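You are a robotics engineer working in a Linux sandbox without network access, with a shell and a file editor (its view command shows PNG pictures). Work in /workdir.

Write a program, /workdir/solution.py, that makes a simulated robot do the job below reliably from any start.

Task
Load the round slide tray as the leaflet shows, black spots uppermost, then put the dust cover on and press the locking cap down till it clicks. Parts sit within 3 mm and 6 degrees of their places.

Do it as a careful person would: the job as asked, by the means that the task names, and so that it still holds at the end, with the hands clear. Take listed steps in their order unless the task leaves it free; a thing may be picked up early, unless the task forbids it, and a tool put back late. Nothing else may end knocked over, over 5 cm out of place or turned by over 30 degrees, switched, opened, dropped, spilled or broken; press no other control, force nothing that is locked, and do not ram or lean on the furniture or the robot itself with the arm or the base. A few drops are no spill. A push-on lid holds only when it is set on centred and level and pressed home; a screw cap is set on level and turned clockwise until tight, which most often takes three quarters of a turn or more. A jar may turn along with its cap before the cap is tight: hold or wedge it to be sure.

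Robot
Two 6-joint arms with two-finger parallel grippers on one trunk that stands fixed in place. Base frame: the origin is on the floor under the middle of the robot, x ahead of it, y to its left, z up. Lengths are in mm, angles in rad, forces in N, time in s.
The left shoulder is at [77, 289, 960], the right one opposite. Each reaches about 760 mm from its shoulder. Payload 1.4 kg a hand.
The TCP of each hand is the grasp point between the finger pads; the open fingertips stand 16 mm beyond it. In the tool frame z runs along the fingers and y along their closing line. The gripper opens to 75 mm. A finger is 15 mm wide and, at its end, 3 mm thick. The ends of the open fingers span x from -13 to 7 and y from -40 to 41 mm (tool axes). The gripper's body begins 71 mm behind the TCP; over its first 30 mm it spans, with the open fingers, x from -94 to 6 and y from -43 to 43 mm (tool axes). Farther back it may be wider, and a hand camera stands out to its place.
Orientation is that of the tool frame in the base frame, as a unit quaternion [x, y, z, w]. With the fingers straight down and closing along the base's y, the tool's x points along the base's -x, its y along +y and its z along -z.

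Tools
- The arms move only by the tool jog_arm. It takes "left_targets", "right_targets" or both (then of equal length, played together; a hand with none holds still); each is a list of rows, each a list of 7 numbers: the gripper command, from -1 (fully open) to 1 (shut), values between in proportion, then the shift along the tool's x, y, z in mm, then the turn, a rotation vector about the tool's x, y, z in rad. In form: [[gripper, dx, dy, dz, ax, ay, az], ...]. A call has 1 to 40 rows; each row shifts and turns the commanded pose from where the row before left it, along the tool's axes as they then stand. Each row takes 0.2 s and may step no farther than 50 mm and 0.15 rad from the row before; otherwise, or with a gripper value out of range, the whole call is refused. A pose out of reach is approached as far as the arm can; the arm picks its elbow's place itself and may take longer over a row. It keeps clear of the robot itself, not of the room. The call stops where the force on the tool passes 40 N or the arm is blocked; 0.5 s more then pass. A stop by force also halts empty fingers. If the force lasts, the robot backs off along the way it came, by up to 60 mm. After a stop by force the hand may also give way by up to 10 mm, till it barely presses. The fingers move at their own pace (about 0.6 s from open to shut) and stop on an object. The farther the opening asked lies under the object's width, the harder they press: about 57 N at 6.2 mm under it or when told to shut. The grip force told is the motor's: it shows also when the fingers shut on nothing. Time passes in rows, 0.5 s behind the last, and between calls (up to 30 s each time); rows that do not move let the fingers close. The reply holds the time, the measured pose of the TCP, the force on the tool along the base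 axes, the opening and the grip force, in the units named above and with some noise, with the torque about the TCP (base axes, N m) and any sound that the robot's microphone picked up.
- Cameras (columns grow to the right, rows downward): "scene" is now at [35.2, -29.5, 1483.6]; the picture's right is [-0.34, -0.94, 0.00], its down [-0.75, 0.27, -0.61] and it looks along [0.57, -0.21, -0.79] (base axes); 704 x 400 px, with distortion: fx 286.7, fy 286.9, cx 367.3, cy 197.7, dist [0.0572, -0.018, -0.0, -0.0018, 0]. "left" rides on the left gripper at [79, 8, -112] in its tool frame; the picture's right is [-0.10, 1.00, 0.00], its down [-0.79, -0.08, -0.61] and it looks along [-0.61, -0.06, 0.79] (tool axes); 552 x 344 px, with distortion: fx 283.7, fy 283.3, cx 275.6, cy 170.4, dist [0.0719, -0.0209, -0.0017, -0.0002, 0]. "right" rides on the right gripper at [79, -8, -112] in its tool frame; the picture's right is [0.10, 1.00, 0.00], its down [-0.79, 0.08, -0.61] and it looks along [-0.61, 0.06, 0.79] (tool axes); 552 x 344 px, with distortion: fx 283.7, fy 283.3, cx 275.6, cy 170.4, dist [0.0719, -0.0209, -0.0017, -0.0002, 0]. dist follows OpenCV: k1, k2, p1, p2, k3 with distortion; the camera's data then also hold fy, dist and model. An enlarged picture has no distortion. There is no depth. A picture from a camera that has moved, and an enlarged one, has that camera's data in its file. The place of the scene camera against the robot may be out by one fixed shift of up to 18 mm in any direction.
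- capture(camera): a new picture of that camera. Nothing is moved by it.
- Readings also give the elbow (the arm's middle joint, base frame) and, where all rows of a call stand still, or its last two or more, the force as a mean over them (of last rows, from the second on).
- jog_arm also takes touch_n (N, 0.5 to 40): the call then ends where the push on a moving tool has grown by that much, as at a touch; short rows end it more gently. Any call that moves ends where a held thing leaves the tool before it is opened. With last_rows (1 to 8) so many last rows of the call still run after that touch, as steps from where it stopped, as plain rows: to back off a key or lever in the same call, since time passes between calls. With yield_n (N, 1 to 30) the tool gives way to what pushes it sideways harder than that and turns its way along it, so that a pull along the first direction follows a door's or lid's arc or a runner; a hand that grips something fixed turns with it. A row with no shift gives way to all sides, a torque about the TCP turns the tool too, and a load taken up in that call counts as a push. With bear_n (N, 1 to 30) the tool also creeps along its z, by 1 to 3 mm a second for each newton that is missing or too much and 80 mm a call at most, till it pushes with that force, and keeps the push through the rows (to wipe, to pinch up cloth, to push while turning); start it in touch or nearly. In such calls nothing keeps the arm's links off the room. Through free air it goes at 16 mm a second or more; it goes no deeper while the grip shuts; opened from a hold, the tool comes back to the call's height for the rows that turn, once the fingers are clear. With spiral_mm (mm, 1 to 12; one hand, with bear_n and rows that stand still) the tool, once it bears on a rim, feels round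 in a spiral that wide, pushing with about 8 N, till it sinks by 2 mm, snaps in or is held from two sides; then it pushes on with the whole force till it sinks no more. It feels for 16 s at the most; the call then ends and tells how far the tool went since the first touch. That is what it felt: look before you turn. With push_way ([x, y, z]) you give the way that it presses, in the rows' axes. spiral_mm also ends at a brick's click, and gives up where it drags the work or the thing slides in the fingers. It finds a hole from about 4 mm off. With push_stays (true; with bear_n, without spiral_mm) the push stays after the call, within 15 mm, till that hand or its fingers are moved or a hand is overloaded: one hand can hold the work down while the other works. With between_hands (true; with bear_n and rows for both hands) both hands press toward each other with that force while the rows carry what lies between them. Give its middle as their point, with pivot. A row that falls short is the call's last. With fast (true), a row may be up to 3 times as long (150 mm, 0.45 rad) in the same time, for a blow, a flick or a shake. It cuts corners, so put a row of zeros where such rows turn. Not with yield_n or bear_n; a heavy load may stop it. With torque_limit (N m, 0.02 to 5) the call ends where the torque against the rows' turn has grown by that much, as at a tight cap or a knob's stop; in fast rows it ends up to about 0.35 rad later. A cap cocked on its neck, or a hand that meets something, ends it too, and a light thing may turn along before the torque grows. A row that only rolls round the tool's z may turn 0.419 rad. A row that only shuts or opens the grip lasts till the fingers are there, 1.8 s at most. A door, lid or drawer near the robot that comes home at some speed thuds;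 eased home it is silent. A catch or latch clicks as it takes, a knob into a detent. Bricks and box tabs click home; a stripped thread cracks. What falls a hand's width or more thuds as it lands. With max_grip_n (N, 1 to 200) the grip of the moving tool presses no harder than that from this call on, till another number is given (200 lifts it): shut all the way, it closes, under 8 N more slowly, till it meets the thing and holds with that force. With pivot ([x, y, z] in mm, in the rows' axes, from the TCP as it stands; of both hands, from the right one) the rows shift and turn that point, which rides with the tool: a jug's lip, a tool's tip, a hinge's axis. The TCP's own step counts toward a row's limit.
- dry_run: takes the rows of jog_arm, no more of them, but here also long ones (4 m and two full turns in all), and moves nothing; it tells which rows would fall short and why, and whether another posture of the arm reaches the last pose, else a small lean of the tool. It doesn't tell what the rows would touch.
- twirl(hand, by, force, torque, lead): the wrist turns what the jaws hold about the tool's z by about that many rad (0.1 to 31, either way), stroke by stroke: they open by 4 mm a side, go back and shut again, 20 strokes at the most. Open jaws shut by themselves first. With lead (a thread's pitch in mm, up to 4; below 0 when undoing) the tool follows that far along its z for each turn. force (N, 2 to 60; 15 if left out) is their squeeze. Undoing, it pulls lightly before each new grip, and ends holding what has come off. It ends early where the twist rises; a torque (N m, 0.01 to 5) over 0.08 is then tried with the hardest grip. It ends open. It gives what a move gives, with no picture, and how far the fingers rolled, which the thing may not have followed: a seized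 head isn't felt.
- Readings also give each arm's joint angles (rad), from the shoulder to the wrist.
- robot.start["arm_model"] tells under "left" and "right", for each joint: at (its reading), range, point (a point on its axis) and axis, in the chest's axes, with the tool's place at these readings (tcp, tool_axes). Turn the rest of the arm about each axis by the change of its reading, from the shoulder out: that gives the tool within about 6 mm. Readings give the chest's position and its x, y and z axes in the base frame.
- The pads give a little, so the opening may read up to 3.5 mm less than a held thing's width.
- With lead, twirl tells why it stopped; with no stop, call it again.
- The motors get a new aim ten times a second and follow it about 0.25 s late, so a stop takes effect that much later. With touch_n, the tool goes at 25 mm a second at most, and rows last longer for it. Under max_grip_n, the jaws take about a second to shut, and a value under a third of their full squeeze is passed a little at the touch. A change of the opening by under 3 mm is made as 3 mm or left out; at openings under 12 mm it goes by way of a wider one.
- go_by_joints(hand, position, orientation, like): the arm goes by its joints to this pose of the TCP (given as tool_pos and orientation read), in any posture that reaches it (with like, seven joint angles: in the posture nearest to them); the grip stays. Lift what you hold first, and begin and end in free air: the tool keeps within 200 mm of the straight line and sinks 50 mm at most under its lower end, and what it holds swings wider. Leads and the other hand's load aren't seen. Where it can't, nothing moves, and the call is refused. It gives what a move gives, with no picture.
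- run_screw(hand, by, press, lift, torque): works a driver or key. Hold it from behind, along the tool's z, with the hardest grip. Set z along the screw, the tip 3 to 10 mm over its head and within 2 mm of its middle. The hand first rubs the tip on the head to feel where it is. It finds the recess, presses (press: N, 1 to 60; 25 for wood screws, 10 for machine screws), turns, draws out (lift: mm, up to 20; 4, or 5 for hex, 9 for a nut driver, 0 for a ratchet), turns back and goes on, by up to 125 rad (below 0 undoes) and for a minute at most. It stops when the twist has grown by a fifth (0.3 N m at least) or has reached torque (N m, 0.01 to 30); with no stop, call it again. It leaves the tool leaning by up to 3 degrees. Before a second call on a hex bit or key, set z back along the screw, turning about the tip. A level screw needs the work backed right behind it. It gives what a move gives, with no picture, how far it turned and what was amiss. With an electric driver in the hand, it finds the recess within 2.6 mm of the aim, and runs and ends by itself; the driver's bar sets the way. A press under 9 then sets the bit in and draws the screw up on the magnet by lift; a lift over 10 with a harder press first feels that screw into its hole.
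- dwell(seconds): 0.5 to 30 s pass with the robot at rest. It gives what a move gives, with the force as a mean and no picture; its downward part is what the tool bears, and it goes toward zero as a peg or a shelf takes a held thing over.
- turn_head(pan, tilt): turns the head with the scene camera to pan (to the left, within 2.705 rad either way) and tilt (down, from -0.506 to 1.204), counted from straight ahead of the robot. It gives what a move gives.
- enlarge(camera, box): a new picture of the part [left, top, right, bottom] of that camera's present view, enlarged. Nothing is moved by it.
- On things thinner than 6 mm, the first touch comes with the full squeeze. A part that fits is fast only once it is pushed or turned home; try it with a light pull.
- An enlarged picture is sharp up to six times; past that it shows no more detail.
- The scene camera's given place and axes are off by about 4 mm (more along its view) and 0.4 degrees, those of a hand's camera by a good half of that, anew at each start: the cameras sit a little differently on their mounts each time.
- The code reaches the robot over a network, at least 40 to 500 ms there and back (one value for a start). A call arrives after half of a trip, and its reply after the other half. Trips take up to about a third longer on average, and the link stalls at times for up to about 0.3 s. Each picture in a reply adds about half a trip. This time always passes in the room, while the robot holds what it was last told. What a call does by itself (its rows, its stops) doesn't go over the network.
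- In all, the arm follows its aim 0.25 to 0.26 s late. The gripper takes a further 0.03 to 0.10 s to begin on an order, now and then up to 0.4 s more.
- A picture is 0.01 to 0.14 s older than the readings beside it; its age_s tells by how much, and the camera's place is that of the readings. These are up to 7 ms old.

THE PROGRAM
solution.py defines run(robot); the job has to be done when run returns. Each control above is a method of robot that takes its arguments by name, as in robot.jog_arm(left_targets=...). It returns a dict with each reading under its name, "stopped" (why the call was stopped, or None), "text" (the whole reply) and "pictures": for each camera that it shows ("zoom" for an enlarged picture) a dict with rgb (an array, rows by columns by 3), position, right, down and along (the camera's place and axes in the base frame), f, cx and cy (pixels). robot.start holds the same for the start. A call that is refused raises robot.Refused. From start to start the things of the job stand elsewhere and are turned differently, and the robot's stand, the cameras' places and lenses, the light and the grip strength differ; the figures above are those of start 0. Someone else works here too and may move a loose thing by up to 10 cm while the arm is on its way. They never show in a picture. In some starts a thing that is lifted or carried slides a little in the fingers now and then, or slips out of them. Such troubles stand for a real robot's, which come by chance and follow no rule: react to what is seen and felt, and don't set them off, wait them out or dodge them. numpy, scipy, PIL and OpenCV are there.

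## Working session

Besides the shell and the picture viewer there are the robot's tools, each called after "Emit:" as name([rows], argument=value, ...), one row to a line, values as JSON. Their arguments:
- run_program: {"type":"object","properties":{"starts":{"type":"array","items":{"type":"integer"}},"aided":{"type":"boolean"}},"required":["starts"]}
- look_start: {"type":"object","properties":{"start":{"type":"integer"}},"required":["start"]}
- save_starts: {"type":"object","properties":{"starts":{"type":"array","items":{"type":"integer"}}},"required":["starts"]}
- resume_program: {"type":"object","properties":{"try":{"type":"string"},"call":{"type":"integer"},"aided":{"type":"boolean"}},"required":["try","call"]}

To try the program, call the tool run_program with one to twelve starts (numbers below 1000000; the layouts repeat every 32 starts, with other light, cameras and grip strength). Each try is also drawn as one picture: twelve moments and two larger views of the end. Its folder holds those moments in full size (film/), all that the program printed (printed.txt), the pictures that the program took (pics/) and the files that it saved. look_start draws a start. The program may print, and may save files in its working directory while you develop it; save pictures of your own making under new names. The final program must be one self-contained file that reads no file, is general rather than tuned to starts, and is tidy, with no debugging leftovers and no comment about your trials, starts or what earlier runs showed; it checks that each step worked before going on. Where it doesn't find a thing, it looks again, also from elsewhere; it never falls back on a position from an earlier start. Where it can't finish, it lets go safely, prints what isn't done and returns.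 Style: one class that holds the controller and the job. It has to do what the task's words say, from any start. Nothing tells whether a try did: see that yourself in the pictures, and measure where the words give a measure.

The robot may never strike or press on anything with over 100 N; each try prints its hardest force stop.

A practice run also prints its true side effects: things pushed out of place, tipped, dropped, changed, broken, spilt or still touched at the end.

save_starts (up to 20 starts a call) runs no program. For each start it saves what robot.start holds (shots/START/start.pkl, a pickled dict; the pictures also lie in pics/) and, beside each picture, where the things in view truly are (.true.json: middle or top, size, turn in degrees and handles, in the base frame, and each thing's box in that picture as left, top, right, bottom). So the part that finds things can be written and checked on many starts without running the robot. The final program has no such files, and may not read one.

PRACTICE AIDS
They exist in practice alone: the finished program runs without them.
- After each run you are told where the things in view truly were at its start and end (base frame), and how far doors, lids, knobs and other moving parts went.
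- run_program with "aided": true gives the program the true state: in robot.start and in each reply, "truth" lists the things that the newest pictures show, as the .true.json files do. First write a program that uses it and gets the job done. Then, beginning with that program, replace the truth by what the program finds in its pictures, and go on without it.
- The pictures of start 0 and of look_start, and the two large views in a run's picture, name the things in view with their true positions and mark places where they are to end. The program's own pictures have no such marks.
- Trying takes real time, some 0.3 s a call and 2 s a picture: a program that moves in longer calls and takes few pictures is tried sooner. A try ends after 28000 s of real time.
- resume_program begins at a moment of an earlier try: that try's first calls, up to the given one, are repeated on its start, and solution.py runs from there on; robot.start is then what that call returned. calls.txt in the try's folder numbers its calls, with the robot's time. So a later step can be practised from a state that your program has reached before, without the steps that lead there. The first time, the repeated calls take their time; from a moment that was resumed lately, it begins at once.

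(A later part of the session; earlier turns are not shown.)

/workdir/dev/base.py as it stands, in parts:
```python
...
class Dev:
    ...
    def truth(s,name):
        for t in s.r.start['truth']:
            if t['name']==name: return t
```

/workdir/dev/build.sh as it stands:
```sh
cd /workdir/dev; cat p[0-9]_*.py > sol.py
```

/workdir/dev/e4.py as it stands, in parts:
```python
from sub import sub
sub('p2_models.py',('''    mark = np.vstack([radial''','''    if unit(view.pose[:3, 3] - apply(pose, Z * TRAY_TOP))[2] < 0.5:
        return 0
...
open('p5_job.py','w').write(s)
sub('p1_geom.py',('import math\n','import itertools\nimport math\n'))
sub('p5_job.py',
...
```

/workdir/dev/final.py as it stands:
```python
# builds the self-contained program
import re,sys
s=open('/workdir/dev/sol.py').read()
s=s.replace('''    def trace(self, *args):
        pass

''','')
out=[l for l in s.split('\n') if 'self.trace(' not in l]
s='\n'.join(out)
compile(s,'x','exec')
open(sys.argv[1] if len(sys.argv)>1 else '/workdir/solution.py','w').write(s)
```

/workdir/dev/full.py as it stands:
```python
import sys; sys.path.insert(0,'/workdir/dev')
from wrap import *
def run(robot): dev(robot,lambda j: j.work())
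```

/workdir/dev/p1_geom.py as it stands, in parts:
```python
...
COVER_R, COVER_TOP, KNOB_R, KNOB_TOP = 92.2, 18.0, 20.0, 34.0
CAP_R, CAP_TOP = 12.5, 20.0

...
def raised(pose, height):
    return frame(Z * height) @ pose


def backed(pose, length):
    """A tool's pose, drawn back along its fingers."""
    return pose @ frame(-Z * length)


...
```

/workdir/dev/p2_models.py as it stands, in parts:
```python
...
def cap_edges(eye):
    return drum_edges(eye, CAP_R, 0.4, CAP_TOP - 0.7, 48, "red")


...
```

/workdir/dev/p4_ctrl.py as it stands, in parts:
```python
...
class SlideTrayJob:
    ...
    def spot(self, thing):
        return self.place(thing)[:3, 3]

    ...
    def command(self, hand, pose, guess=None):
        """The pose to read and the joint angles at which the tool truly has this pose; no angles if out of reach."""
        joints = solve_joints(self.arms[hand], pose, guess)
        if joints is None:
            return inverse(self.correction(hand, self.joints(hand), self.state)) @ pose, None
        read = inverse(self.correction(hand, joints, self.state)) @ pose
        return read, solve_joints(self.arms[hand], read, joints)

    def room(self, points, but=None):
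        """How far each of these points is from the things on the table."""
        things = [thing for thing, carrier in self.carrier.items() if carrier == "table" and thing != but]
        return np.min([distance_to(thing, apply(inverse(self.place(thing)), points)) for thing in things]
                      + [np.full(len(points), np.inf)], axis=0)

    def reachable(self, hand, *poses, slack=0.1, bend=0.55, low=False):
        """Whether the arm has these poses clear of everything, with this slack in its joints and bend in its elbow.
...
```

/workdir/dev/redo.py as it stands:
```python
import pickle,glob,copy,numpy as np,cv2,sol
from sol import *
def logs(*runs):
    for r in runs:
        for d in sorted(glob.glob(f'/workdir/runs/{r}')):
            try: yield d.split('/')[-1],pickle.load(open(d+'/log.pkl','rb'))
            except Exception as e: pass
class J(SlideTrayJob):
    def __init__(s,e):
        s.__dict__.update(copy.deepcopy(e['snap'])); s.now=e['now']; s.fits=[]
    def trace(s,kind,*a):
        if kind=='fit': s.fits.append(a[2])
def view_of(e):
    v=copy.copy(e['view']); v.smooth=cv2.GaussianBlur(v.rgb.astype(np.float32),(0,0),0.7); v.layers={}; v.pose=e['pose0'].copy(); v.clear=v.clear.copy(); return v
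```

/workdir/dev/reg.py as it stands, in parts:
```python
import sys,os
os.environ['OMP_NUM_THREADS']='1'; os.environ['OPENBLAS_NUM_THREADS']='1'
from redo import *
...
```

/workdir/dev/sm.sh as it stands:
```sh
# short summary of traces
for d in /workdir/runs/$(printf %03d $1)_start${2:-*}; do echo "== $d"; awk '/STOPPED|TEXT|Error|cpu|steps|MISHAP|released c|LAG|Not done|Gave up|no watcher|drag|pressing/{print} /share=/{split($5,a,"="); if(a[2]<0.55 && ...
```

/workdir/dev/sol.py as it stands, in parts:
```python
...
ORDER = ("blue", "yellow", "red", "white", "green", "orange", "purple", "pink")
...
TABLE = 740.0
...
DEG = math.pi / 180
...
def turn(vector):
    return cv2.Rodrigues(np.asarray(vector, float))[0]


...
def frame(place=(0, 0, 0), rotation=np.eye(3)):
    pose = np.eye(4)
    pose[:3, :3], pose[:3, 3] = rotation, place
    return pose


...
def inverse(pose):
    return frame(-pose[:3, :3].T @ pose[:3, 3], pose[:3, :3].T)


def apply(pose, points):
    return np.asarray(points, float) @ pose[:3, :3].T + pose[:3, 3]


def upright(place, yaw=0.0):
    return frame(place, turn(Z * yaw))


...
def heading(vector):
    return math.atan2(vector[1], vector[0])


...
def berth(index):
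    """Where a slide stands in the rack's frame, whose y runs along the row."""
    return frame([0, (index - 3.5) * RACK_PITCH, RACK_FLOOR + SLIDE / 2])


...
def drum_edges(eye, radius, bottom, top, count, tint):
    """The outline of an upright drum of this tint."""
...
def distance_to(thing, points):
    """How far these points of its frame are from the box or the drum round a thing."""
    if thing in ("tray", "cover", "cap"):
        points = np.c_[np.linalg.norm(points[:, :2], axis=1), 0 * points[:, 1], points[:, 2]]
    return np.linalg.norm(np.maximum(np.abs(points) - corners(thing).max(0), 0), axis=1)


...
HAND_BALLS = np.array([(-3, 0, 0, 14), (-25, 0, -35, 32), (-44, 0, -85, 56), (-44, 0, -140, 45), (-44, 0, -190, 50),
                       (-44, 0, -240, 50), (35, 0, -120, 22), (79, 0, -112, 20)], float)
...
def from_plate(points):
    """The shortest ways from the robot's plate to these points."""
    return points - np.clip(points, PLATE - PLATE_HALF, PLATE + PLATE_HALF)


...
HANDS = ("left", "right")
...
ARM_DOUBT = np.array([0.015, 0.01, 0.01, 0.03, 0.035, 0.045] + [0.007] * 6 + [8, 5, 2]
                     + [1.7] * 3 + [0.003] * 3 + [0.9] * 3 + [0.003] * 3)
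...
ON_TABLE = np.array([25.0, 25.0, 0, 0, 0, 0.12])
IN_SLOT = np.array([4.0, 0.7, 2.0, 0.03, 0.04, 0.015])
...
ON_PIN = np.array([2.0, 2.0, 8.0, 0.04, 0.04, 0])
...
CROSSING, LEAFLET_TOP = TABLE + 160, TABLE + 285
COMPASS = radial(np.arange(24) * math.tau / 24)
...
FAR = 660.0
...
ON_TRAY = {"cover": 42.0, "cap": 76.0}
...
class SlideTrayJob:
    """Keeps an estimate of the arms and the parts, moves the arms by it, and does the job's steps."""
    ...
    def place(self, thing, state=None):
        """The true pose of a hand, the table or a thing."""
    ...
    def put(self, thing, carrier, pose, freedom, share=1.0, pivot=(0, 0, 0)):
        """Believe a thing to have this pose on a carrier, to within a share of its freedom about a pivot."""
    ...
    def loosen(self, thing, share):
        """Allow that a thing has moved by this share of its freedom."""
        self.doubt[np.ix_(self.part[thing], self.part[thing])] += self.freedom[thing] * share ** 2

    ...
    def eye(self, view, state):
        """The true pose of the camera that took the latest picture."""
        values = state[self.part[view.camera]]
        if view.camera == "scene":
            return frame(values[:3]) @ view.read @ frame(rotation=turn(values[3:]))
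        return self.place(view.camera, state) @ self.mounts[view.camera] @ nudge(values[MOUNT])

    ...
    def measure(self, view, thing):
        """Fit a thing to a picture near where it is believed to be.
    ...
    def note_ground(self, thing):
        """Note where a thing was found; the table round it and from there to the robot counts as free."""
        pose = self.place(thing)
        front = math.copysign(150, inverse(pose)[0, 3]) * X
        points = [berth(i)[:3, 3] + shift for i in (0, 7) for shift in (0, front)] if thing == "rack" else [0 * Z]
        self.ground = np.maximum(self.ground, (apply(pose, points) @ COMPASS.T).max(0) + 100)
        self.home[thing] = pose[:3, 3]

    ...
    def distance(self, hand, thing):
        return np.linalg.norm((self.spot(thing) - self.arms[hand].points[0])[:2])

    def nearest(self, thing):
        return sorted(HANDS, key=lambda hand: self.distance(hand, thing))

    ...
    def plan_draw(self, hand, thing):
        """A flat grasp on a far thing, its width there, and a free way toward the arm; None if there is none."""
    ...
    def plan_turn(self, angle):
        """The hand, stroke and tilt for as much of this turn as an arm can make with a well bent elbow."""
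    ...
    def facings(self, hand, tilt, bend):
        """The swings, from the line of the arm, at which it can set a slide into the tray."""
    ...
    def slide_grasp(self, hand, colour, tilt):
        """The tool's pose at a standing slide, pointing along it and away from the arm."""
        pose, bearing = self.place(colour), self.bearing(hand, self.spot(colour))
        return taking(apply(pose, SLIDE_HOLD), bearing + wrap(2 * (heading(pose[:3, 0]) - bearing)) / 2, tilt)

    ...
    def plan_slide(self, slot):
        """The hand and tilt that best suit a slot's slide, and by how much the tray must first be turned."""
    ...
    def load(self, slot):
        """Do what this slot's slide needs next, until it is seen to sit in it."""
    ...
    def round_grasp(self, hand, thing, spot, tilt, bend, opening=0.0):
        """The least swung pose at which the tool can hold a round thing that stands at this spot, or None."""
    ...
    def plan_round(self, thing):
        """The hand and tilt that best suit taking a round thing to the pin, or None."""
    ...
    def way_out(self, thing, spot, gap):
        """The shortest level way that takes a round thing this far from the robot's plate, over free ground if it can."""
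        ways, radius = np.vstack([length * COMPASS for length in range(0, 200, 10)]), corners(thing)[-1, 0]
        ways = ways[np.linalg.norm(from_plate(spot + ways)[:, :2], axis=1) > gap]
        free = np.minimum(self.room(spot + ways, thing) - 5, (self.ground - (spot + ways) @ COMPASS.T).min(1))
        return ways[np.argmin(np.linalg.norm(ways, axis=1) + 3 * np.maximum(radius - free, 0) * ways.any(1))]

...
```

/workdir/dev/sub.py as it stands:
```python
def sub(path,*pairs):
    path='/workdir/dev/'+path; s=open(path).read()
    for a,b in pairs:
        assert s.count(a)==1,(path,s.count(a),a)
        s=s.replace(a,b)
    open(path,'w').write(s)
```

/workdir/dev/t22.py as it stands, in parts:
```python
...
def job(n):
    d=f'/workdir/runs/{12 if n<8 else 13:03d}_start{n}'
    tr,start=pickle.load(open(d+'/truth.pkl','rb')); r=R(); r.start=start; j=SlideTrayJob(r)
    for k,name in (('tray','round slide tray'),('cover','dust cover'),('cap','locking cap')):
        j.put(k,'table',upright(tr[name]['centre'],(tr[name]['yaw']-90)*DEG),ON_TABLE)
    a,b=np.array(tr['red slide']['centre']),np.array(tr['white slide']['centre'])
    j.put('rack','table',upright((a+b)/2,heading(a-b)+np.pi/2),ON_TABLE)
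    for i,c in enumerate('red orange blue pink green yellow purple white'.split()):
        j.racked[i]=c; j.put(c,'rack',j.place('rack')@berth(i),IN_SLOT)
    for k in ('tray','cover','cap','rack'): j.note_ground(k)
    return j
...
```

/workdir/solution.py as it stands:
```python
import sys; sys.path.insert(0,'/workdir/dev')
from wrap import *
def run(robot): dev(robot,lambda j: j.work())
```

```bash
cd /workdir/dev; cat > t38.py <<'E'
from redo import *
import sol
np.set_printoptions(precision=1,suppress=True,linewidth=170)
S=[]
for name,L in logs('035_*','032_*','031_*'):
    for i,e in enumerate(L[:-1]):
        j=J(e); cam=e['view'].camera
        if j.carrier.get('cap') in HANDS and cam in HANDS and cam!=j.carrier['cap'] and 'tray' in e['tag'] and 'cap' in L[i+1]['tag']: S.append((e,L[i+1]))
for R,H,b in ((12.5,19.3,.4),(12.7,19.3,.4),(12.9,19.3,.4),(12.5,19.8,.2),(12.7,19.8,.2),(12.7,19,0)):
    sol.cap_edges=lambda eye: drum_edges(eye,R,b,H,48,'red'); out=[]
    for e,e2 in S:
        j=J(e); v=view_of(e); j.measure(v,'tray'); t=j.place(j.carrier['cap']); az=turn(Z*(heading(t[:3,1])-math.pi/2))
        v2=view_of(e2); j.now=e2['now']; v2.pose=j.eye(v2,j.state); j.measure(v2,'tray'); v.pose=j.eye(v,j.state)
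        j.loosen('cap',1.5); j.measure(v2,'cap'); own=apply(j.place('cap'),Z*5); sh=j.fits[-1].share
        v.pose=j.eye(v,j.state); j.loosen('cap',1.5); j.measure(v,'cap'); out.append([*((apply(j.fits[-1].pose,Z*5)-own)@az),sh*10])
    print(R,H,b,np.mean(out,0),np.std(out,0))
E
python3 t38.py
```

```text
12.5 19.3 0.4 [ 0.9  0.  -0.   8.6] [0.6 0.6 0.4 0.7]
12.7 19.3 0.4 [ 0.3 -0.7 -0.1  8.6] [0.8 0.5 0.4 0.5]
12.9 19.3 0.4 [-0.5 -1.4 -0.   8.6] [0.9 0.5 0.6 0.6]
12.5 19.8 0.2 [-0.1 -0.6  0.4  8.6] [0.5 0.8 0.7 0.7]
12.7 19.8 0.2 [-0.6 -1.3  0.3  8.6] [0.8 0.6 0.9 0.7]
12.7 19 0 [ 0.  -0.8  0.1  8.6] [0.8 0.5 0.5 0.7]
```

```bash
cd /workdir/dev; python3 - <<'E'
from sub import sub
sub('p1_geom.py',('CAP_R, CAP_TOP = 12.5, 20.0','CAP_R, CAP_TOP = 12.6, 20.0'))
sub('p2_models.py',('0.4, CAP_TOP - 0.7, 48','0.4, CAP_TOP - 0.6, 48'))
E
sh build.sh; python3 final.py; wc ../solution.py
```

```text
 1637 10482 84975 ../solution.py
```

Emit:
run_program(starts=[35,42])

```text
start 35: the program ran to its end; ended at 621 s after 362 calls; force stops 0; side effects: none; picture: runs/036_start35/film.png
truly, at the start (base frame, mm): round slide tray middle [466.0, -107.0, 784.0], turned 4.0 degrees; blue slide middle [512.0, 143.0, 771.0], turned -89.0 degrees; yellow slide middle [510.0, 251.0, 771.0], turned -89.0 degrees; red slide middle [514.0, 71.0, 771.0], turned -89.0 degrees; white slide middle [508.0, 323.0, 771.0], turned -89.0 degrees; green slide middle [511.0, 215.0, 771.0], turned -89.0 degrees; orange slide middle [513.0, 107.0, 771.0], turned -89.0 degrees; purple slide middle [509.0, 287.0, 771.0], turned -89.0 degrees; pink slide middle [512.0, 179.0, 771.0], turned -89.0 degrees; dust cover middle [447.0, -388.0, 757.0], turned 17.0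 degrees; locking cap middle [320.0, -184.0, 750.0], turned -154.0 degrees; black divider middle [394.0, 630.0, 756.0], turned -90.0 degrees; front cover middle [485.0, 630.0, 756.0], turned -90.0 degrees; slide sorter middle [511.0, 197.0, 751.0], turned -89.0 degrees; ribbed board middle [485.0, 715.0, 747.0], turned -90.0 degrees; yellow ticket pad middle [398.0, 800.0, 758.0], turned -90.0 degrees
truly, at the end (base frame, mm): round slide tray middle [466.0, -112.0, 784.0], turned 74.0 degrees; blue slide middle [520.0, -127.0, 771.0], turned 74.0 degrees; yellow slide middle [505.0, -153.0, 771.0], turned 44.0 degrees; red slide middle [479.0, -167.0, 771.0], turned 14.0 degrees; white slide middle [450.0, -166.0, 771.0], turned -16.0 degrees; green slide middle [425.0, -152.0, 771.0], turned -46.0 degrees; orange slide middle [410.0, -125.0, 771.0], turned -76.0 degrees; purple slide middle [410.0, -96.0, 771.0], turned -106.0 degrees; pink slide middle [426.0, -71.0, 771.0], turned -136.0 degrees; dust cover middle [466.0, -111.0, 799.0], turned 55.0 degrees; locking cap middle [466.0, -112.0, 827.0], turned -153.0 degrees; black divider middle [394.0, 630.0, 756.0], turned -90.0 degrees; front cover middle [485.0, 630.0, 756.0], turned -90.0 degrees
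The tray is loaded, covered and locked.

start 42: the program ran to its end; ended at 585 s after 382 calls; force stops 0; side effects: none; picture: runs/036_start42/film.png
truly, at the start (base frame, mm): round slide tray middle [441.0, -117.0, 784.0], turned 76.0 degrees; blue slide middle [504.0, 182.0, 771.0], turned -83.0 degrees; yellow slide middle [490.0, 289.0, 771.0], turned -83.0 degrees; red slide middle [513.0, 111.0, 771.0], turned -83.0 degrees; white slide middle [481.0, 361.0, 771.0], turned -83.0 degrees; green slide middle [495.0, 253.0, 771.0], turned -83.0 degrees; orange slide middle [509.0, 146.0, 771.0], turned -83.0 degrees; purple slide middle [486.0, 325.0, 771.0], turned -83.0 degrees; pink slide middle [499.0, 218.0, 771.0], turned -83.0 degrees; dust cover middle [411.0, -366.0, 757.0], turned -104.0 degrees; locking cap middle [590.0, -184.0, 750.0], turned 153.0 degrees; black divider middle [395.0, 680.0, 756.0], turned -90.0 degrees; front cover middle [485.0, 680.0, 756.0], turned -90.0 degrees; slide sorter middle [497.0, 236.0, 751.0], turned -83.0 degrees; ribbed board middle [485.0, 765.0, 747.0], turned -90.0 degrees; blue ticket pad middle [572.0, 680.0, 758.0], turned -90.0 degrees
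truly, at the end (base frame, mm): round slide tray middle [438.0, -118.0, 784.0], turned 71.0 degrees; blue slide middle [492.0, -137.0, 771.0], turned 71.0 degrees; yellow slide middle [475.0, -162.0, 771.0], turned 41.0 degrees; red slide middle [448.0, -174.0, 771.0], turned 11.0 degrees; white slide middle [419.0, -172.0, 771.0], turned -19.0 degrees; green slide middle [395.0, -155.0, 771.0], turned -49.0 degrees; orange slide middle [382.0, -129.0, 771.0], turned -79.0 degrees; purple slide middle [384.0, -100.0, 771.0], turned -109.0 degrees; pink slide middle [400.0, -76.0, 771.0], turned -139.0 degrees; dust cover middle [439.0, -119.0, 799.0], turned -67.0 degrees; locking cap middle [438.0, -118.0, 827.0], turned 166.0 degrees; black divider middle [395.0, 680.0, 756.0], turned -90.0 degrees
The tray is loaded, covered and locked.
```

```bash
cd /workdir; cat runs/036_start*/printed.txt; cp dev/full.py solution.py; cat > dev/chk.py <<'E'
# reads the run reply saved in a folder? (none) -- placeholder
E
rm dev/chk.py; ls runs/036_start35
```

```text
The tray is loaded, covered and locked.
The tray is loaded, covered and locked.
calls.txt
film
film.png
pics
printed.txt
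solution.py
```

Emit:
run_program(starts=[64,65,68,70,72,76,78,79])

```text
start 64: the program ran to its end; ended at 634 s after 394 calls; force stops 0; side effects: none; picture: runs/037_start64/film.png
truly, at the start (base frame, mm): round slide tray middle [635.0, -96.0, 784.0], turned -56.0 degrees; blue slide middle [429.0, 7.0, 771.0], turned -60.0 degrees; yellow slide middle [375.0, 101.0, 771.0], turned -60.0 degrees; red slide middle [465.0, -55.0, 771.0], turned -60.0 degrees; white slide middle [339.0, 163.0, 771.0], turned -60.0 degrees; green slide middle [393.0, 69.0, 771.0], turned -60.0 degrees; orange slide middle [447.0, -24.0, 771.0], turned -60.0 degrees; purple slide middle [357.0, 132.0, 771.0], turned -60.0 degrees; pink slide middle [411.0, 38.0, 771.0], turned -60.0 degrees; dust cover middle [799.0, -282.0, 757.0], turned 28.0 degrees; locking cap middle [533.0, -191.0, 750.0], turned 95.0 degrees; slide sorter middle [402.0, 54.0, 751.0], turned -60.0 degrees; slide leaflet middle [570.0, 330.0, 873.0], turned -51.0 degrees; front cover middle [145.0, 470.0, 756.0], turned -45.0 degrees
truly, at the end (base frame, mm): round slide tray middle [632.0, -106.0, 784.0], turned 127.0 degrees; blue slide middle [677.0, -72.0, 771.0], turned 127.0 degrees; yellow slide middle [688.0, -99.0, 771.0], turned 97.0 degrees; red slide middle [684.0, -128.0, 771.0], turned 68.0 degrees; white slide middle [666.0, -151.0, 771.0], turned 37.0 degrees; green slide middle [640.0, -163.0, 771.0], turned 7.0 degrees; orange slide middle [611.0, -159.0, 771.0], turned -22.0 degrees; purple slide middle [587.0, -141.0, 771.0], turned -53.0 degrees; pink slide middle [576.0, -114.0, 771.0], turned -83.0 degrees; dust cover middle [633.0, -106.0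, 799.0], turned 43.0 degrees; locking cap middle [632.0, -106.0, 827.0], turned 100.0 degrees; blue ticket pad middle [206.0, 532.0, 758.0], turned -45.0 degrees; front cover middle [145.0, 470.0, 756.0], turned -45.0 degrees; ribbed board middle [85.0, 530.0, 747.0], turned -45.0 degrees; box leaflet middle [220.0, 750.0, 873.0], turned 135.0 degrees

start 65: the program ran to its end; ended at 640 s after 419 calls; force stops 0; side effects: none; picture: runs/037_start65/film.png
truly, at the start (base frame, mm): round slide tray middle [574.0, -101.0, 784.0], turned 41.0 degrees; blue slide middle [369.0, 0.0, 771.0], turned -66.0 degrees; yellow slide middle [325.0, 98.0, 771.0], turned -66.0 degrees; red slide middle [398.0, -66.0, 771.0], turned -66.0 degrees; white slide middle [296.0, 164.0, 771.0], turned -66.0 degrees; green slide middle [340.0, 66.0, 771.0], turned -66.0 degrees; orange slide middle [384.0, -33.0, 771.0], turned -66.0 degrees; purple slide middle [310.0, 131.0, 771.0], turned -66.0 degrees; pink slide middle [354.0, 33.0, 771.0], turned -66.0 degrees; dust cover middle [757.0, -277.0, 757.0], turned -42.0 degrees; locking cap middle [484.0, -193.0, 750.0], turned 30.0 degrees; slide sorter middle [347.0, 49.0, 751.0], turned -66.0 degrees; slide leaflet middle [534.0, 285.0, 873.0], turned -49.0 degrees
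truly, at the end (base frame, mm): round slide tray middle [550.0, -39.0, 784.0], turned 148.0 degrees; blue slide middle [580.0, 9.0, 771.0], turned 148.0 degrees; yellow slide middle [600.0, -13.0, 771.0], turned 118.0 degrees; red slide middle [606.0, -41.0, 771.0], turned 88.0 degrees; white slide middle [598.0, -69.0, 771.0], turned 58.0 degrees; green slide middle [576.0, -89.0, 771.0], turned 28.0 degrees; orange slide middle [548.0, -96.0, 771.0], turned -2.0 degrees; purple slide middle [520.0, -88.0, 771.0], turned -32.0 degrees; pink slide middle [500.0, -66.0, 771.0], turned -62.0 degrees; dust cover middle [551.0, -39.0, 799.0], turned -16.0 degrees; locking cap middle [550.0, -39.0, 827.0], turned 43.0 degrees; blue ticket pad middle [136.0, 532.0, 758.0], turned -45.0 degrees; box leaflet middle [149.0, 750.0, 873.0], turned 135.0 degrees; ribbed board middle [14.0, 530.0, 747.0], turned -45.0 degrees

start 68: the program ran to its end; ended at 611 s after 375 calls; force stops 0; side effects: none; picture: runs/037_start68/film.png
truly, at the start (base frame, mm): round slide tray middle [496.0, -119.0, 784.0], turned -171.0 degrees; blue slide middle [506.0, 112.0, 771.0], turned -112.0 degrees; yellow slide middle [546.0, 212.0, 771.0], turned -112.0 degrees; red slide middle [480.0, 45.0, 771.0], turned -112.0 degrees; white slide middle [573.0, 279.0, 771.0], turned -112.0 degrees; green slide middle [533.0, 179.0, 771.0], turned -112.0 degrees; orange slide middle [493.0, 78.0, 771.0], turned -112.0 degrees; purple slide middle [560.0, 245.0, 771.0], turned -112.0 degrees; pink slide middle [520.0, 145.0, 771.0], turned -112.0 degrees; dust cover middle [521.0, -457.0, 757.0], turned -158.0 degrees; locking cap middle [573.0, -272.0, 750.0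], turned 41.0 degrees; black divider middle [445.0, 630.0, 756.0], turned -90.0 degrees; front cover middle [535.0, 630.0, 756.0], turned -90.0 degrees
truly, at the end (base frame, mm): round slide tray middle [491.0, -117.0, 784.0], turned 63.0 degrees; blue slide middle [541.0, -143.0, 771.0], turned 63.0 degrees; yellow slide middle [521.0, -165.0, 771.0], turned 33.0 degrees; red slide middle [493.0, -173.0, 771.0], turned 3.0 degrees; white slide middle [465.0, -167.0, 771.0], turned -27.0 degrees; green slide middle [443.0, -147.0, 771.0], turned -58.0 degrees; orange slide middle [434.0, -120.0, 771.0], turned -87.0 degrees; purple slide middle [441.0, -91.0, 771.0], turned -117.0 degrees; pink slide middle [461.0, -69.0, 771.0], turned -147.0 degrees; dust cover middle [491.0, -116.0, 799.0], turned -116.0 degrees; locking cap middle [491.0, -117.0, 827.0], turned 61.0 degrees; black divider middle [445.0, 630.0, 756.0], turned -90.0 degrees

start 70: the program ran to its end; ended at 657 s after 387 calls; force stops 0; side effects: none; picture: runs/037_start70/film.png
truly, at the start (base frame, mm): round slide tray middle [620.0, -76.0, 784.0], turned -60.0 degrees; blue slide middle [453.0, 91.0, 771.0], turned -50.0 degrees; yellow slide middle [383.0, 174.0, 771.0], turned -50.0 degrees; red slide middle [499.0, 36.0, 771.0], turned -50.0 degrees; white slide middle [336.0, 229.0, 771.0], turned -50.0 degrees; green slide middle [406.0, 146.0, 771.0], turned -50.0 degrees; orange slide middle [476.0, 64.0, 771.0], turned -50.0 degrees; purple slide middle [360.0, 201.0, 771.0], turned -50.0 degrees; pink slide middle [429.0, 119.0, 771.0], turned -50.0 degrees; dust cover middle [795.0, -302.0, 757.0], turned 2.0 degrees; locking cap middle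 [538.0, -207.0, 750.0], turned -89.0 degrees; slide sorter middle [418.0, 133.0, 751.0], turned -50.0 degrees; slide leaflet middle [555.0, 335.0, 873.0], turned -42.0 degrees; front cover middle [74.0, 470.0, 756.0], turned -45.0 degrees; blue ticket pad middle [136.0, 532.0, 758.0], turned -45.0 degrees
truly, at the end (base frame, mm): round slide tray middle [619.0, -76.0, 784.0], turned 161.0 degrees; blue slide middle [637.0, -22.0, 771.0], turned 161.0 degrees; yellow slide middle [661.0, -38.0, 771.0], turned 131.0 degrees; red slide middle [674.0, -65.0, 771.0], turned 101.0 degrees; white slide middle [672.0, -94.0, 771.0], turned 71.0 degrees; green slide middle [655.0, -118.0, 771.0], turned 41.0 degrees; orange slide middle [629.0, -131.0, 771.0], turned 11.0 degrees; purple slide middle [600.0, -129.0, 771.0], turned -19.0 degrees; pink slide middle [575.0, -113.0, 771.0], turned -49.0 degrees; dust cover middle [619.0, -75.0, 799.0], turned 24.0 degrees; locking cap middle [619.0, -76.0, 827.0], turned -79.0 degrees; blue ticket pad middle [136.0, 532.0, 758.0], turned -45.0 degrees; box leaflet middle [149.0, 750.0, 873.0], turned 135.0 degrees; ribbed board middle [14.0, 530.0, 747.0], turned -45.0 degrees; slide leaflet middle [555.0, 335.0, 873.0], turned -42.0 degrees

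start 72: the program ran to its end; ended at 691 s after 373 calls; force stops 0; side effects: none; picture: runs/037_start72/film.png
truly, at the start (base frame, mm): round slide tray middle [481.0, -162.0, 784.0], turned -115.0 degrees; blue slide middle [516.0, 85.0, 771.0], turned -64.0 degrees; yellow slide middle [469.0, 182.0, 771.0], turned -64.0 degrees; red slide middle [547.0, 20.0, 771.0], turned -64.0 degrees; white slide middle [438.0, 247.0, 771.0], turned -64.0 degrees; green slide middle [485.0, 149.0, 771.0], turned -64.0 degrees; orange slide middle [531.0, 52.0, 771.0], turned -64.0 degrees; purple slide middle [454.0, 214.0, 771.0], turned -64.0 degrees; pink slide middle [500.0, 117.0, 771.0], turned -64.0 degrees; dust cover middle [483.0, -491.0, 757.0], turned -124.0 degrees; locking cap middle [630.0, -49.0, 750.0], turned -180.0 degrees; black divider middle [445.0, 630.0, 756.0], turned -90.0 degrees; front cover middle [535.0, 630.0, 756.0], turned -90.0 degrees; yellow ticket pad middle [448.0, 800.0, 758.0], turned -90.0 degrees; ribbed board middle [535.0, 715.0, 747.0], turned -90.0 degrees
truly, at the end (base frame, mm): round slide tray middle [481.0, -161.0, 784.0], turned 163.0 degrees; blue slide middle [498.0, -107.0, 771.0], turned 163.0 degrees; yellow slide middle [522.0, -123.0, 771.0], turned 133.0 degrees; red slide middle [536.0, -148.0, 771.0], turned 102.0 degrees; white slide middle [535.0, -178.0, 771.0], turned 73.0 degrees; green slide middle [519.0, -203.0, 771.0], turned 43.0 degrees; orange slide middle [493.0, -216.0, 771.0], turned 12.0 degrees; purple slide middle [464.0, -216.0, 771.0], turned -17.0 degrees; pink slide middle [439.0, -199.0, 771.0], turned -47.0 degrees; dust cover middle [481.0, -161.0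, 799.0], turned -82.0 degrees; locking cap middle [481.0, -161.0, 827.0], turned -156.0 degrees; black divider middle [445.0, 630.0, 756.0], turned -90.0 degrees

start 76: the program ran to its end; ended at 178 s after 116 calls; force stops 0; side effects: none; picture: runs/037_start76/film.png
truly, at the start (base frame, mm): round slide tray middle [525.0, -131.0, 784.0], turned -33.0 degrees; blue slide middle [587.0, 110.0, 771.0], turned -62.0 degrees; yellow slide middle [536.0, 205.0, 771.0], turned -62.0 degrees; red slide middle [621.0, 47.0, 771.0], turned -62.0 degrees; white slide middle [501.0, 269.0, 771.0], turned -62.0 degrees; green slide middle [553.0, 173.0, 771.0], turned -62.0 degrees; orange slide middle [604.0, 78.0, 771.0], turned -62.0 degrees; purple slide middle [518.0, 237.0, 771.0], turned -62.0 degrees; pink slide middle [570.0, 142.0, 771.0], turned -62.0 degrees; dust cover middle [492.0, -486.0, 757.0], turned 0.0 degrees; locking cap middle [439.0, -326.0, 750.0], turned 106.0 degrees; black divider middle [445.0, 630.0, 756.0], turned -90.0 degrees; front cover middle [535.0, 630.0, 756.0], turned -90.0 degrees; ribbed board middle [535.0, 715.0, 747.0], turned -90.0 degrees; yellow ticket pad middle [448.0, 800.0, 758.0], turned -90.0 degrees
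truly, at the end (base frame, mm): round slide tray middle [520.0, -126.0, 784.0], turned -91.0 degrees; blue slide middle [463.0, -125.0, 771.0], turned -91.0 degrees; yellow slide middle [471.0, -97.0, 771.0], turned -121.0 degrees; red slide middle [619.0, 50.0, 771.0], turned -62.0 degrees; white slide middle [500.0, 271.0, 771.0], turned -62.0 degrees; green slide middle [551.0, 176.0, 771.0], turned -62.0 degrees; orange slide middle [602.0, 81.0, 771.0], turned -62.0 degrees; purple slide middle [517.0, 239.0, 771.0], turned -62.0 degrees; pink slide middle [568.0, 144.0, 771.0], turned -62.0 degrees; dust cover middle [492.0, -486.0, 757.0], turned 0.0 degrees; locking cap middle [439.0, -326.0, 750.0], turned 106.0 degrees; black divider middle [445.0, 630.0, 756.0], turned -90.0 degrees

start 78: the program ran to its end; ended at 690 s after 378 calls; force stops 0; side effects: none; picture: runs/037_start78/film.png
truly, at the start (base frame, mm): round slide tray middle [471.0, -101.0, 784.0], turned 129.0 degrees; blue slide middle [475.0, 228.0, 771.0], turned -119.0 degrees; yellow slide middle [527.0, 322.0, 771.0], turned -119.0 degrees; red slide middle [440.0, 164.0, 771.0], turned -119.0 degrees; white slide middle [561.0, 385.0, 771.0], turned -119.0 degrees; green slide middle [509.0, 291.0, 771.0], turned -119.0 degrees; orange slide middle [457.0, 196.0, 771.0], turned -119.0 degrees; purple slide middle [544.0, 354.0, 771.0], turned -119.0 degrees; pink slide middle [492.0, 259.0, 771.0], turned -119.0 degrees; dust cover middle [484.0, -376.0, 757.0], turned 50.0 degrees; locking cap middle [316.0, -304.0, 750.0], turned 169.0 degrees; black divider middle [394.0, 680.0, 756.0], turned -90.0 degrees; front cover middle [485.0, 680.0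, 756.0], turned -90.0 degrees; slide sorter middle [501.0, 275.0, 751.0], turned -119.0 degrees; ribbed board middle [485.0, 765.0, 747.0], turned -90.0 degrees; yellow ticket pad middle [398.0, 850.0, 758.0], turned -90.0 degrees
truly, at the end (base frame, mm): round slide tray middle [469.0, -102.0, 784.0], turned 37.0 degrees; blue slide middle [503.0, -147.0, 771.0], turned 37.0 degrees; yellow slide middle [475.0, -158.0, 771.0], turned 7.0 degrees; red slide middle [446.0, -154.0, 771.0], turned -23.0 degrees; white slide middle [424.0, -136.0, 771.0], turned -53.0 degrees; green slide middle [412.0, -108.0, 771.0], turned -83.0 degrees; orange slide middle [417.0, -80.0, 771.0], turned -113.0 degrees; purple slide middle [435.0, -57.0, 771.0], turned -144.0 degrees; pink slide middle [463.0, -46.0, 771.0], turned -173.0 degrees; dust cover middle [469.0, -101.0, 799.0], turned 92.0 degrees; locking cap middle [469.0, -102.0, 827.0], turned -164.0 degrees; black divider middle [394.0, 680.0, 756.0], turned -90.0 degrees

start 79: the program ran to its end; ended at 579 s after 368 calls; force stops 0; side effects: none; picture: runs/037_start79/film.png
truly, at the start (base frame, mm): round slide tray middle [430.0, -194.0, 784.0], turned -112.0 degrees; blue slide middle [519.0, 61.0, 771.0], turned -153.0 degrees; yellow slide middle [615.0, 111.0, 771.0], turned -153.0 degrees; red slide middle [455.0, 28.0, 771.0], turned -153.0 degrees; white slide middle [678.0, 144.0, 771.0], turned -153.0 degrees; green slide middle [583.0, 95.0, 771.0], turned -153.0 degrees; orange slide middle [487.0, 45.0, 771.0], turned -153.0 degrees; purple slide middle [646.0, 128.0, 771.0], turned -153.0 degrees; pink slide middle [551.0, 78.0, 771.0], turned -153.0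 degrees; dust cover middle [184.0, -435.0, 757.0], turned -61.0 degrees; locking cap middle [249.0, -286.0, 750.0], turned 90.0 degrees; slide sorter middle [567.0, 86.0, 751.0], turned -153.0 degrees; type leaflet middle [468.0, -503.0, 873.0], turned 45.0 degrees
truly, at the end (base frame, mm): round slide tray middle [428.0, -197.0, 784.0], turned 66.0 degrees; blue slide middle [481.0, -219.0, 771.0], turned 66.0 degrees; yellow slide middle [462.0, -243.0, 771.0], turned 36.0 degrees; red slide middle [435.0, -253.0, 771.0], turned 6.0 degrees; white slide middle [406.0, -249.0, 771.0], turned -24.0 degrees; green slide middle [382.0, -230.0, 771.0], turned -54.0 degrees; orange slide middle [372.0, -202.0, 771.0], turned -84.0 degrees; purple slide middle [375.0, -174.0, 771.0], turned -114.0 degrees; pink slide middle [395.0, -150.0, 771.0], turned -144.0 degrees; dust cover middle [429.0, -196.0, 799.0], turned -87.0 degrees; locking cap middle [428.0, -197.0, 827.0], turned 41.0 degrees; type leaflet middle [468.0, -503.0, 873.0], turned 45.0 degrees
```

```bash
cd /workdir; sh dev/sm.sh 37 | grep -v "cover n=" | head -120
```

```text
== /workdir/runs/037_start64
[107] t=174.2 entered 13 [0. 0.] [ 1.3  3.  10.9]
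#41 right tray n=97 share=0.46 [ 5.9 -2.5 -0.5] [-0.  -0.1 -3.6]
[139] t=222.1 MISHAP the tray is not where it was
[148] t=232.9 steps 11
[321] t=510.2 drag right cover 66.0 40.0 [-105.5  -31.2   -0. ]
[361] t=574.1 released cover [ 0.7  0.1 -0.2  0.   0.   0. ]
[382] t=611.8 entered 13 [0. 0.] [ 0.9 -0.1  9.5]
[392] t=622.6 released cap [-0.1 -0.  -0.6  0.1  0.1 -0. ]
cpu 32.905015637 clock 634.1 calls 394 pics 110
== /workdir/runs/037_start65
#2 left tray n=41 share=0.15 [40.8 17.7  7. ] [-0.1 -1.9  2.5]
   TEXT 12 left hand out of reach, approached as far as the arm can: row 4 (row 4: the arm can't take that pose from this posture; short by 13.0 mm and 0.0 rad)
[12] STOPPED None
[12] t=19.1 MISHAP the left arm fell short
[19] t=27.6 steps 10
[64] t=106.5 steps 1
[347] t=522.8 drag right cover 55.0 40.0 [-109.9   -3.5   -0. ]
[387] t=583.9 released cover [ 0.6  0.2 -0.2 -0.1  0.1  0. ]
[417] t=628.4 released cap [-0.2  0.1 -0.4 -0.1  0.1 -0. ]
cpu 30.728768049000003 clock 640.0 calls 419 pics 116
== /workdir/runs/037_start68
[339] t=548.9 released cover [ 0.5  0.4 -0.  -0.   0.2 -0. ]
[373] t=599.7 released cap [-0.2 -0.1 -0.5  0.2 -0.1 -0. ]
cpu 25.914104729 clock 610.8 calls 375 pics 102
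== /workdir/runs/037_start70
[209] t=352.4 steps 11
[311] t=522.5 drag right cover 66.0 40.0 [-110.     0.8   -0. ]
[352] t=592.1 released cover [ 0.2 -0.  -0.3 -0.  -0.2 -0. ]
[375] t=633.3 entered 13 [0. 0.] [ 0.7 -0.2  8.6]
[383] t=641.4 released cap [-0.1  0.  -0.4  0.1  0.2 -0. ]
cpu 31.920472423999996 clock 656.4 calls 387 pics 105
== /workdir/runs/037_start72
[254] t=472.9 entered 13 [0. 0.] [ 0.9 -2.2 11.8]
[341] t=626.1 released cover [ 0.6  0.2  0.2 -0.1 -0.1 -0. ]
[371] t=680.1 released cap [ 0.1  0.1 -0.6  0.1  0.1  0. ]
cpu 28.786302392 clock 691.3 calls 373 pics 102
== /workdir/runs/037_start76
[106] t=163.4 MISHAP GAVE UP no arm can take the red slide to the tray
Gave up: no arm can take the red slide to the tray.
Not done: loading the red slide, loading the white slide, loading the green slide, loading the orange slide, loading the purple slide, loading the pink slide, putting the
cpu 7.746545728999999 clock 177.9 calls 116 pics 40
== /workdir/runs/037_start78
[345] t=623.2 released cover [ 0.8  0.2  0.1 -0.   0.1 -0. ]
[376] t=677.9 released cap [ 0.1  0.  -0.5  0.1 -0.   0. ]
cpu 29.253787321999997 clock 689.9 calls 378 pics 102
== /workdir/runs/037_start79
[179] t=284.0 entered 13 [0. 0.] [ 1.4  0.4 11.4]
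[337] t=524.0 released cover [ 0.7  0.2 -0.2 -0.1  0.1 -0. ]
[366] t=568.5 released cap [ 0.  -0.1 -0.7  0.2  0.1 -0. ]
cpu 23.632343962 clock 578.8 calls 368 pics 103
```

```bash
cd /workdir/dev; grep "plan\|turn " ../runs/037_start76/trace.txt; cat > t39.py <<'E'
from redo import *
np.set_printoptions(precision=1,suppress=True,linewidth=170)
name,L=next(logs('037_start76')); j=J(L[-1]); 
def why(j,hand,pose,bend=.45,slack=.1):
    balls,radii=apply(pose,HAND_BALLS[:,:3]),HAND_BALLS[:,3]; h=balls[:,2]-TABLE
    tl=np.maximum((j.ground-balls@COMPASS.T).min(1)+.25*h,balls[:,2]-LEAFLET_TOP)-radii
    tr=(np.min([h,j.room(balls)],axis=0)-radii)[2:]
    read,q=j.command(hand,pose)
    return f"leaf {tl.min():.0f} rest {tr.min():.0f} q {None if q is None else (q/DEG).round()} ok {j.reachable(hand,pose,bend=bend)}"
if __name__=='__main__':
  print(j.spot('red'),j.margin)
  for hand in HANDS:
    for tilt in range(35,66,5):
        g=j.slide_grasp(hand,'red',tilt*DEG); print(hand,tilt,why(j,hand,g),'|',j.reachable(hand,backed(g,55),bend=.45),why(j,hand,raised(g,70)),np.array(j.facings(hand,tilt*DEG,.45))/DEG)
E
python3 t39.py
```

```text
[31] t=51.8 plan blue right 55.0 0.0
[56] t=88.1 plan yellow left 35.0 -59.51
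[56] t=88.1 turn right -59.51 25.0
[76] t=120.1 plan yellow left 35.0 0.0
[626.5  50.2 771.1] 16.0
left 35 leaf 97 rest 31 q None ok False | False leaf 114 rest 98 q None ok False [-30. -20. -10.   0.  10.  20.  30.  40.]
left 40 leaf 100 rest 20 q None ok False | False leaf 118 rest 86 q None ok False [-40. -30. -20. -10.   0.  10.  20.  30.  40.]
left 45 leaf 104 rest 10 q [ 31.  80.  22.  52. 126.  52.] ok False | True leaf 121 rest 73 q None ok False [-40. -30. -20. -10.   0.  10.  20.  30.  40.]
left 50 leaf 104 rest 2 q [ 32.  73.  39.  39. 130.  50.] ok False | True leaf 122 rest 61 q [ 32.  72.  25.  54. 130.  50.] ok False [-40. -30. -20. -10.   0.  10.  20.  30.  40.]
left 55 leaf 105 rest 0 q [ 33.  70.  48.  29. 135.  48.] ok False | True leaf 122 rest 49 q [ 33.  65.  41.  41. 135.  48.] ok True [-40. -30. -20. -10.   0.  10.  20.  30.  40.]
left 60 leaf 105 rest 0 q [ 34.  68.  55.  20. 139.  46.] ok False | False leaf 123 rest 37 q [ 34.  62.  51.  30. 139.  46.] ok True [-40. -30. -20. -10.   0.  10.  20.  30.  40.]
left 65 leaf 106 rest 0 q [ 35.  67.  61.  10. 143.  42.] ok False | False leaf 123 rest 25 q [ 35.  60.  58.  19. 143.  42.] ok True [-40. -30. -20. -10.   0.  10.  20.  30.  40.]
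right 35 leaf 97 rest 31 q None ok False | False leaf 114 rest 98 q None ok False [-40. -30. -20. -10.   0.  10.  20.  30.  40.]
right 40 leaf 100 rest 20 q None ok False | True leaf 118 rest 86 q None ok False [-40. -30. -20. -10.   0.  10.  20.  30.  40.]
right 45 leaf 104 rest 10 q [32. 73. 39. 24. 91.  0.] ok True | True leaf 121 rest 73 q [32. 72. 26. 39. 91.  0.] ok False [-40. -30. -20. -10.   0.  10.  20.  30.  40.]
right 50 leaf 104 rest 2 q [32. 68. 54. 10. 91. -0.] ok False | True leaf 122 rest 61 q [32. 62. 48. 21. 91. -0.] ok True [-40. -30. -20. -10.   0.  10.  20.  30.  40.]
right 55 leaf 105 rest 0 q [32. 65. 64. -1. 92. -0.] ok False | True leaf 122 rest 49 q [32. 58. 60.  9. 92. -0.] ok True [-40. -30. -20. -10.   0.  10.  20.  30.  40.]
right 60 leaf 105 rest 0 q [ 32.  63.  71. -12.  92.  -1.] ok False | False leaf 123 rest 37 q [32. 55. 69. -3. 92. -1.] ok True [-40. -30. -20. -10.   0.  10.  20.  30.  40.]
right 65 leaf 106 rest 0 q [ 32.  63.  77. -23.  92.  -1.] ok False | False leaf 123 rest 25 q [ 32.  54.  76. -13.  92.  -1.] ok True [-40. -30. -20. -10.   0.  10.  20.  30.]
```

```bash
cd /workdir/dev; cat > gen.py <<'E'
import os; os.environ['OMP_NUM_THREADS']='1'; os.environ['OPENBLAS_NUM_THREADS']='1'
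import pickle,numpy as np,time,sys
from sol import *
from multiprocessing import Pool
class R: pass
_,START=pickle.load(open('/workdir/runs/012_start3/truth.pkl','rb'))
# table frame: origin at a fixed thing of the table
F15=None
STANDS=[((x,y),0) for x in (485,535) for y in (580,630,680)]*2+[((145,470),45),((74,470),45),((110,435),45),((110,505),45)]
STANDS+=[((1006,382),-45),((1006,453),-45),((971,417),-45),((1041,417),-45)]
def make(seed):
    g=np.random.default_rng(seed); U=g.uniform
    (ox,oy),a=STANDS[seed%len(STANDS)]; T=upright([ox,oy,TABLE],a*DEG)
    while True:
        tray=np.array([U(-110,20),U(-800,-735),0]); cover=np.array([U(-75,0),U(-1130,-980),0]); rack=upright([U(-115 if a>0 else -45,40),U(-500,-400),0],U(-30,30)*DEG)
        cap=np.array([U(-185,130),U(-990,-670),0])
        if min(np.linalg.norm(cap-tray),np.linalg.norm(cap-cover))>125 and np.linalg.norm(tray-cover)>215 and distance_to('rack',apply(inverse(rack),[tray]))[0]>110: break
    r=R(); r.start=START; j=SlideTrayJob(r)
    for h in HANDS: j.state[j.part[h]]=g.normal(size=27)*ARM_DOUBT*.8*(np.arange(27)<15)
    for k,p in (('tray',tray),('cover',cover),('cap',cap)): j.put(k,'table',T@upright(p,U(-3,3)),ON_TABLE)
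    j.put('rack','table',T@rack,ON_TABLE)
    for i,c in enumerate('red orange blue pink green yellow purple white'.split()):
        j.racked[i]=c; j.put(c,'rack',j.place('rack')@berth(i),IN_SLOT)
    for k in ('tray','cover','cap','rack'): j.note_ground(k)
    return j,a
def one(seed):
    j,a=make(seed); bad=[]; tilts=[]
    where={k:j.spot(k)[:2].round().astype(int).tolist() for k in ('tray','cover','cap','rack')}
    if j.distance(j.nearest('tray')[0],'tray')>FAR: bad.append('fartray')
    try: j.plan_turn(2)
    except RuntimeError: bad.append('turn')
    for s in (2,0,3):
        try: tilts.append(round(j.plan_slide(s)[1]/DEG))
        except RuntimeError: bad.append(ORDER[s])
    for th in ('cover','cap'):
        for _ in range(3):
            h=j.nearest(th)[0]
            if j.distance(h,th)<FAR: break
            p=j.plan_draw(h,th)
            if p is None: bad.append('draw'+th); break
            j.put(th,'table',frame(p[2])@j.place(th),ON_TABLE); j.note_ground(th)
        if th=='cover' and np.linalg.norm(from_plate(j.spot(th))[:2])<=42:
            way=j.way_out(th,j.spot(th),58)
            if all(j.round_grasp(j.nearest(th)[0],th,j.spot(th)+75*s,0.,.55) is None for s in COMPASS): bad.append('out')
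            else: j.put(th,'table',frame(way)@j.place(th),ON_TABLE); j.note_ground(th)
        p=j.plan_round(th); tilts.append(p and round(p[1]/DEG))
        if not p: bad.append(th)
        j.put(th,'tray',raised(j.place('tray'),ON_TRAY[th]),ON_PIN)
    return seed,a,bad,tilts,where,round(heading(j.place('rack')[:3,0])/DEG)
if __name__=='__main__':
    with Pool(2) as p: out=p.map(one,eval(sys.argv[1]),2)
    for a in (0,45,-45): print(a,sum(o[1]==a for o in out),'failed',sum(o[1]==a and bool(o[2]) for o in out))
    for o in out:
        if o[2]: print(*o)
E
python3 - <<'E'
import numpy as np
from sol import *
# where must the table frame be for layout 15: type leaflet (468,-503); same leaflet in other layouts?
import pickle
for n in (3,4,15,0):
    tr,_=pickle.load(open(f'/workdir/runs/{12 if n<8 else 13:03d}_start{n}/truth.pkl','rb')); print(n,{k:(v['centre'][:2],v['yaw']) for k,v in tr.items() if 'slide' not in k or 'leaf' in k})
E
```

```text
3 {'dust cover': ([447.0, -388.0], 17.0), 'locking cap': ([320.0, -184.0], -154.0), 'black divider': ([395.0, 630.0], -90.0), 'front cover': ([485.0, 630.0], -90.0), 'ribbed board': ([485.0, 715.0], -90.0), 'yellow ticket pad': ([398.0, 800.0], -90.0), 'blue ticket pad': ([572.0, 630.0], -90.0)}
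4 {'dust cover': ([521.0, -457.0], -158.0), 'locking cap': ([573.0, -272.0], 41.0), 'black divider': ([445.0, 630.0], -90.0), 'front cover': ([535.0, 630.0], -90.0), 'ribbed board': ([535.0, 715.0], -90.0), 'yellow ticket pad': ([448.0, 800.0], -90.0)}
15 {'dust cover': ([184.0, -435.0], -61.0), 'locking cap': ([249.0, -286.0], 90.0), 'type leaflet': ([468.0, -503.0], 45.0)}
0 {'dust cover': ([799.0, -282.0], 28.0), 'locking cap': ([533.0, -191.0], 95.0), 'blue ticket pad': ([206.0, 532.0], -45.0), 'front cover': ([145.0, 470.0], -45.0), 'ribbed board': ([85.0, 530.0], -45.0), 'box leaflet': ([220.0, 750.0], 135.0), 'slide leaflet': ([570.0, 330.0], -51.0)}
```

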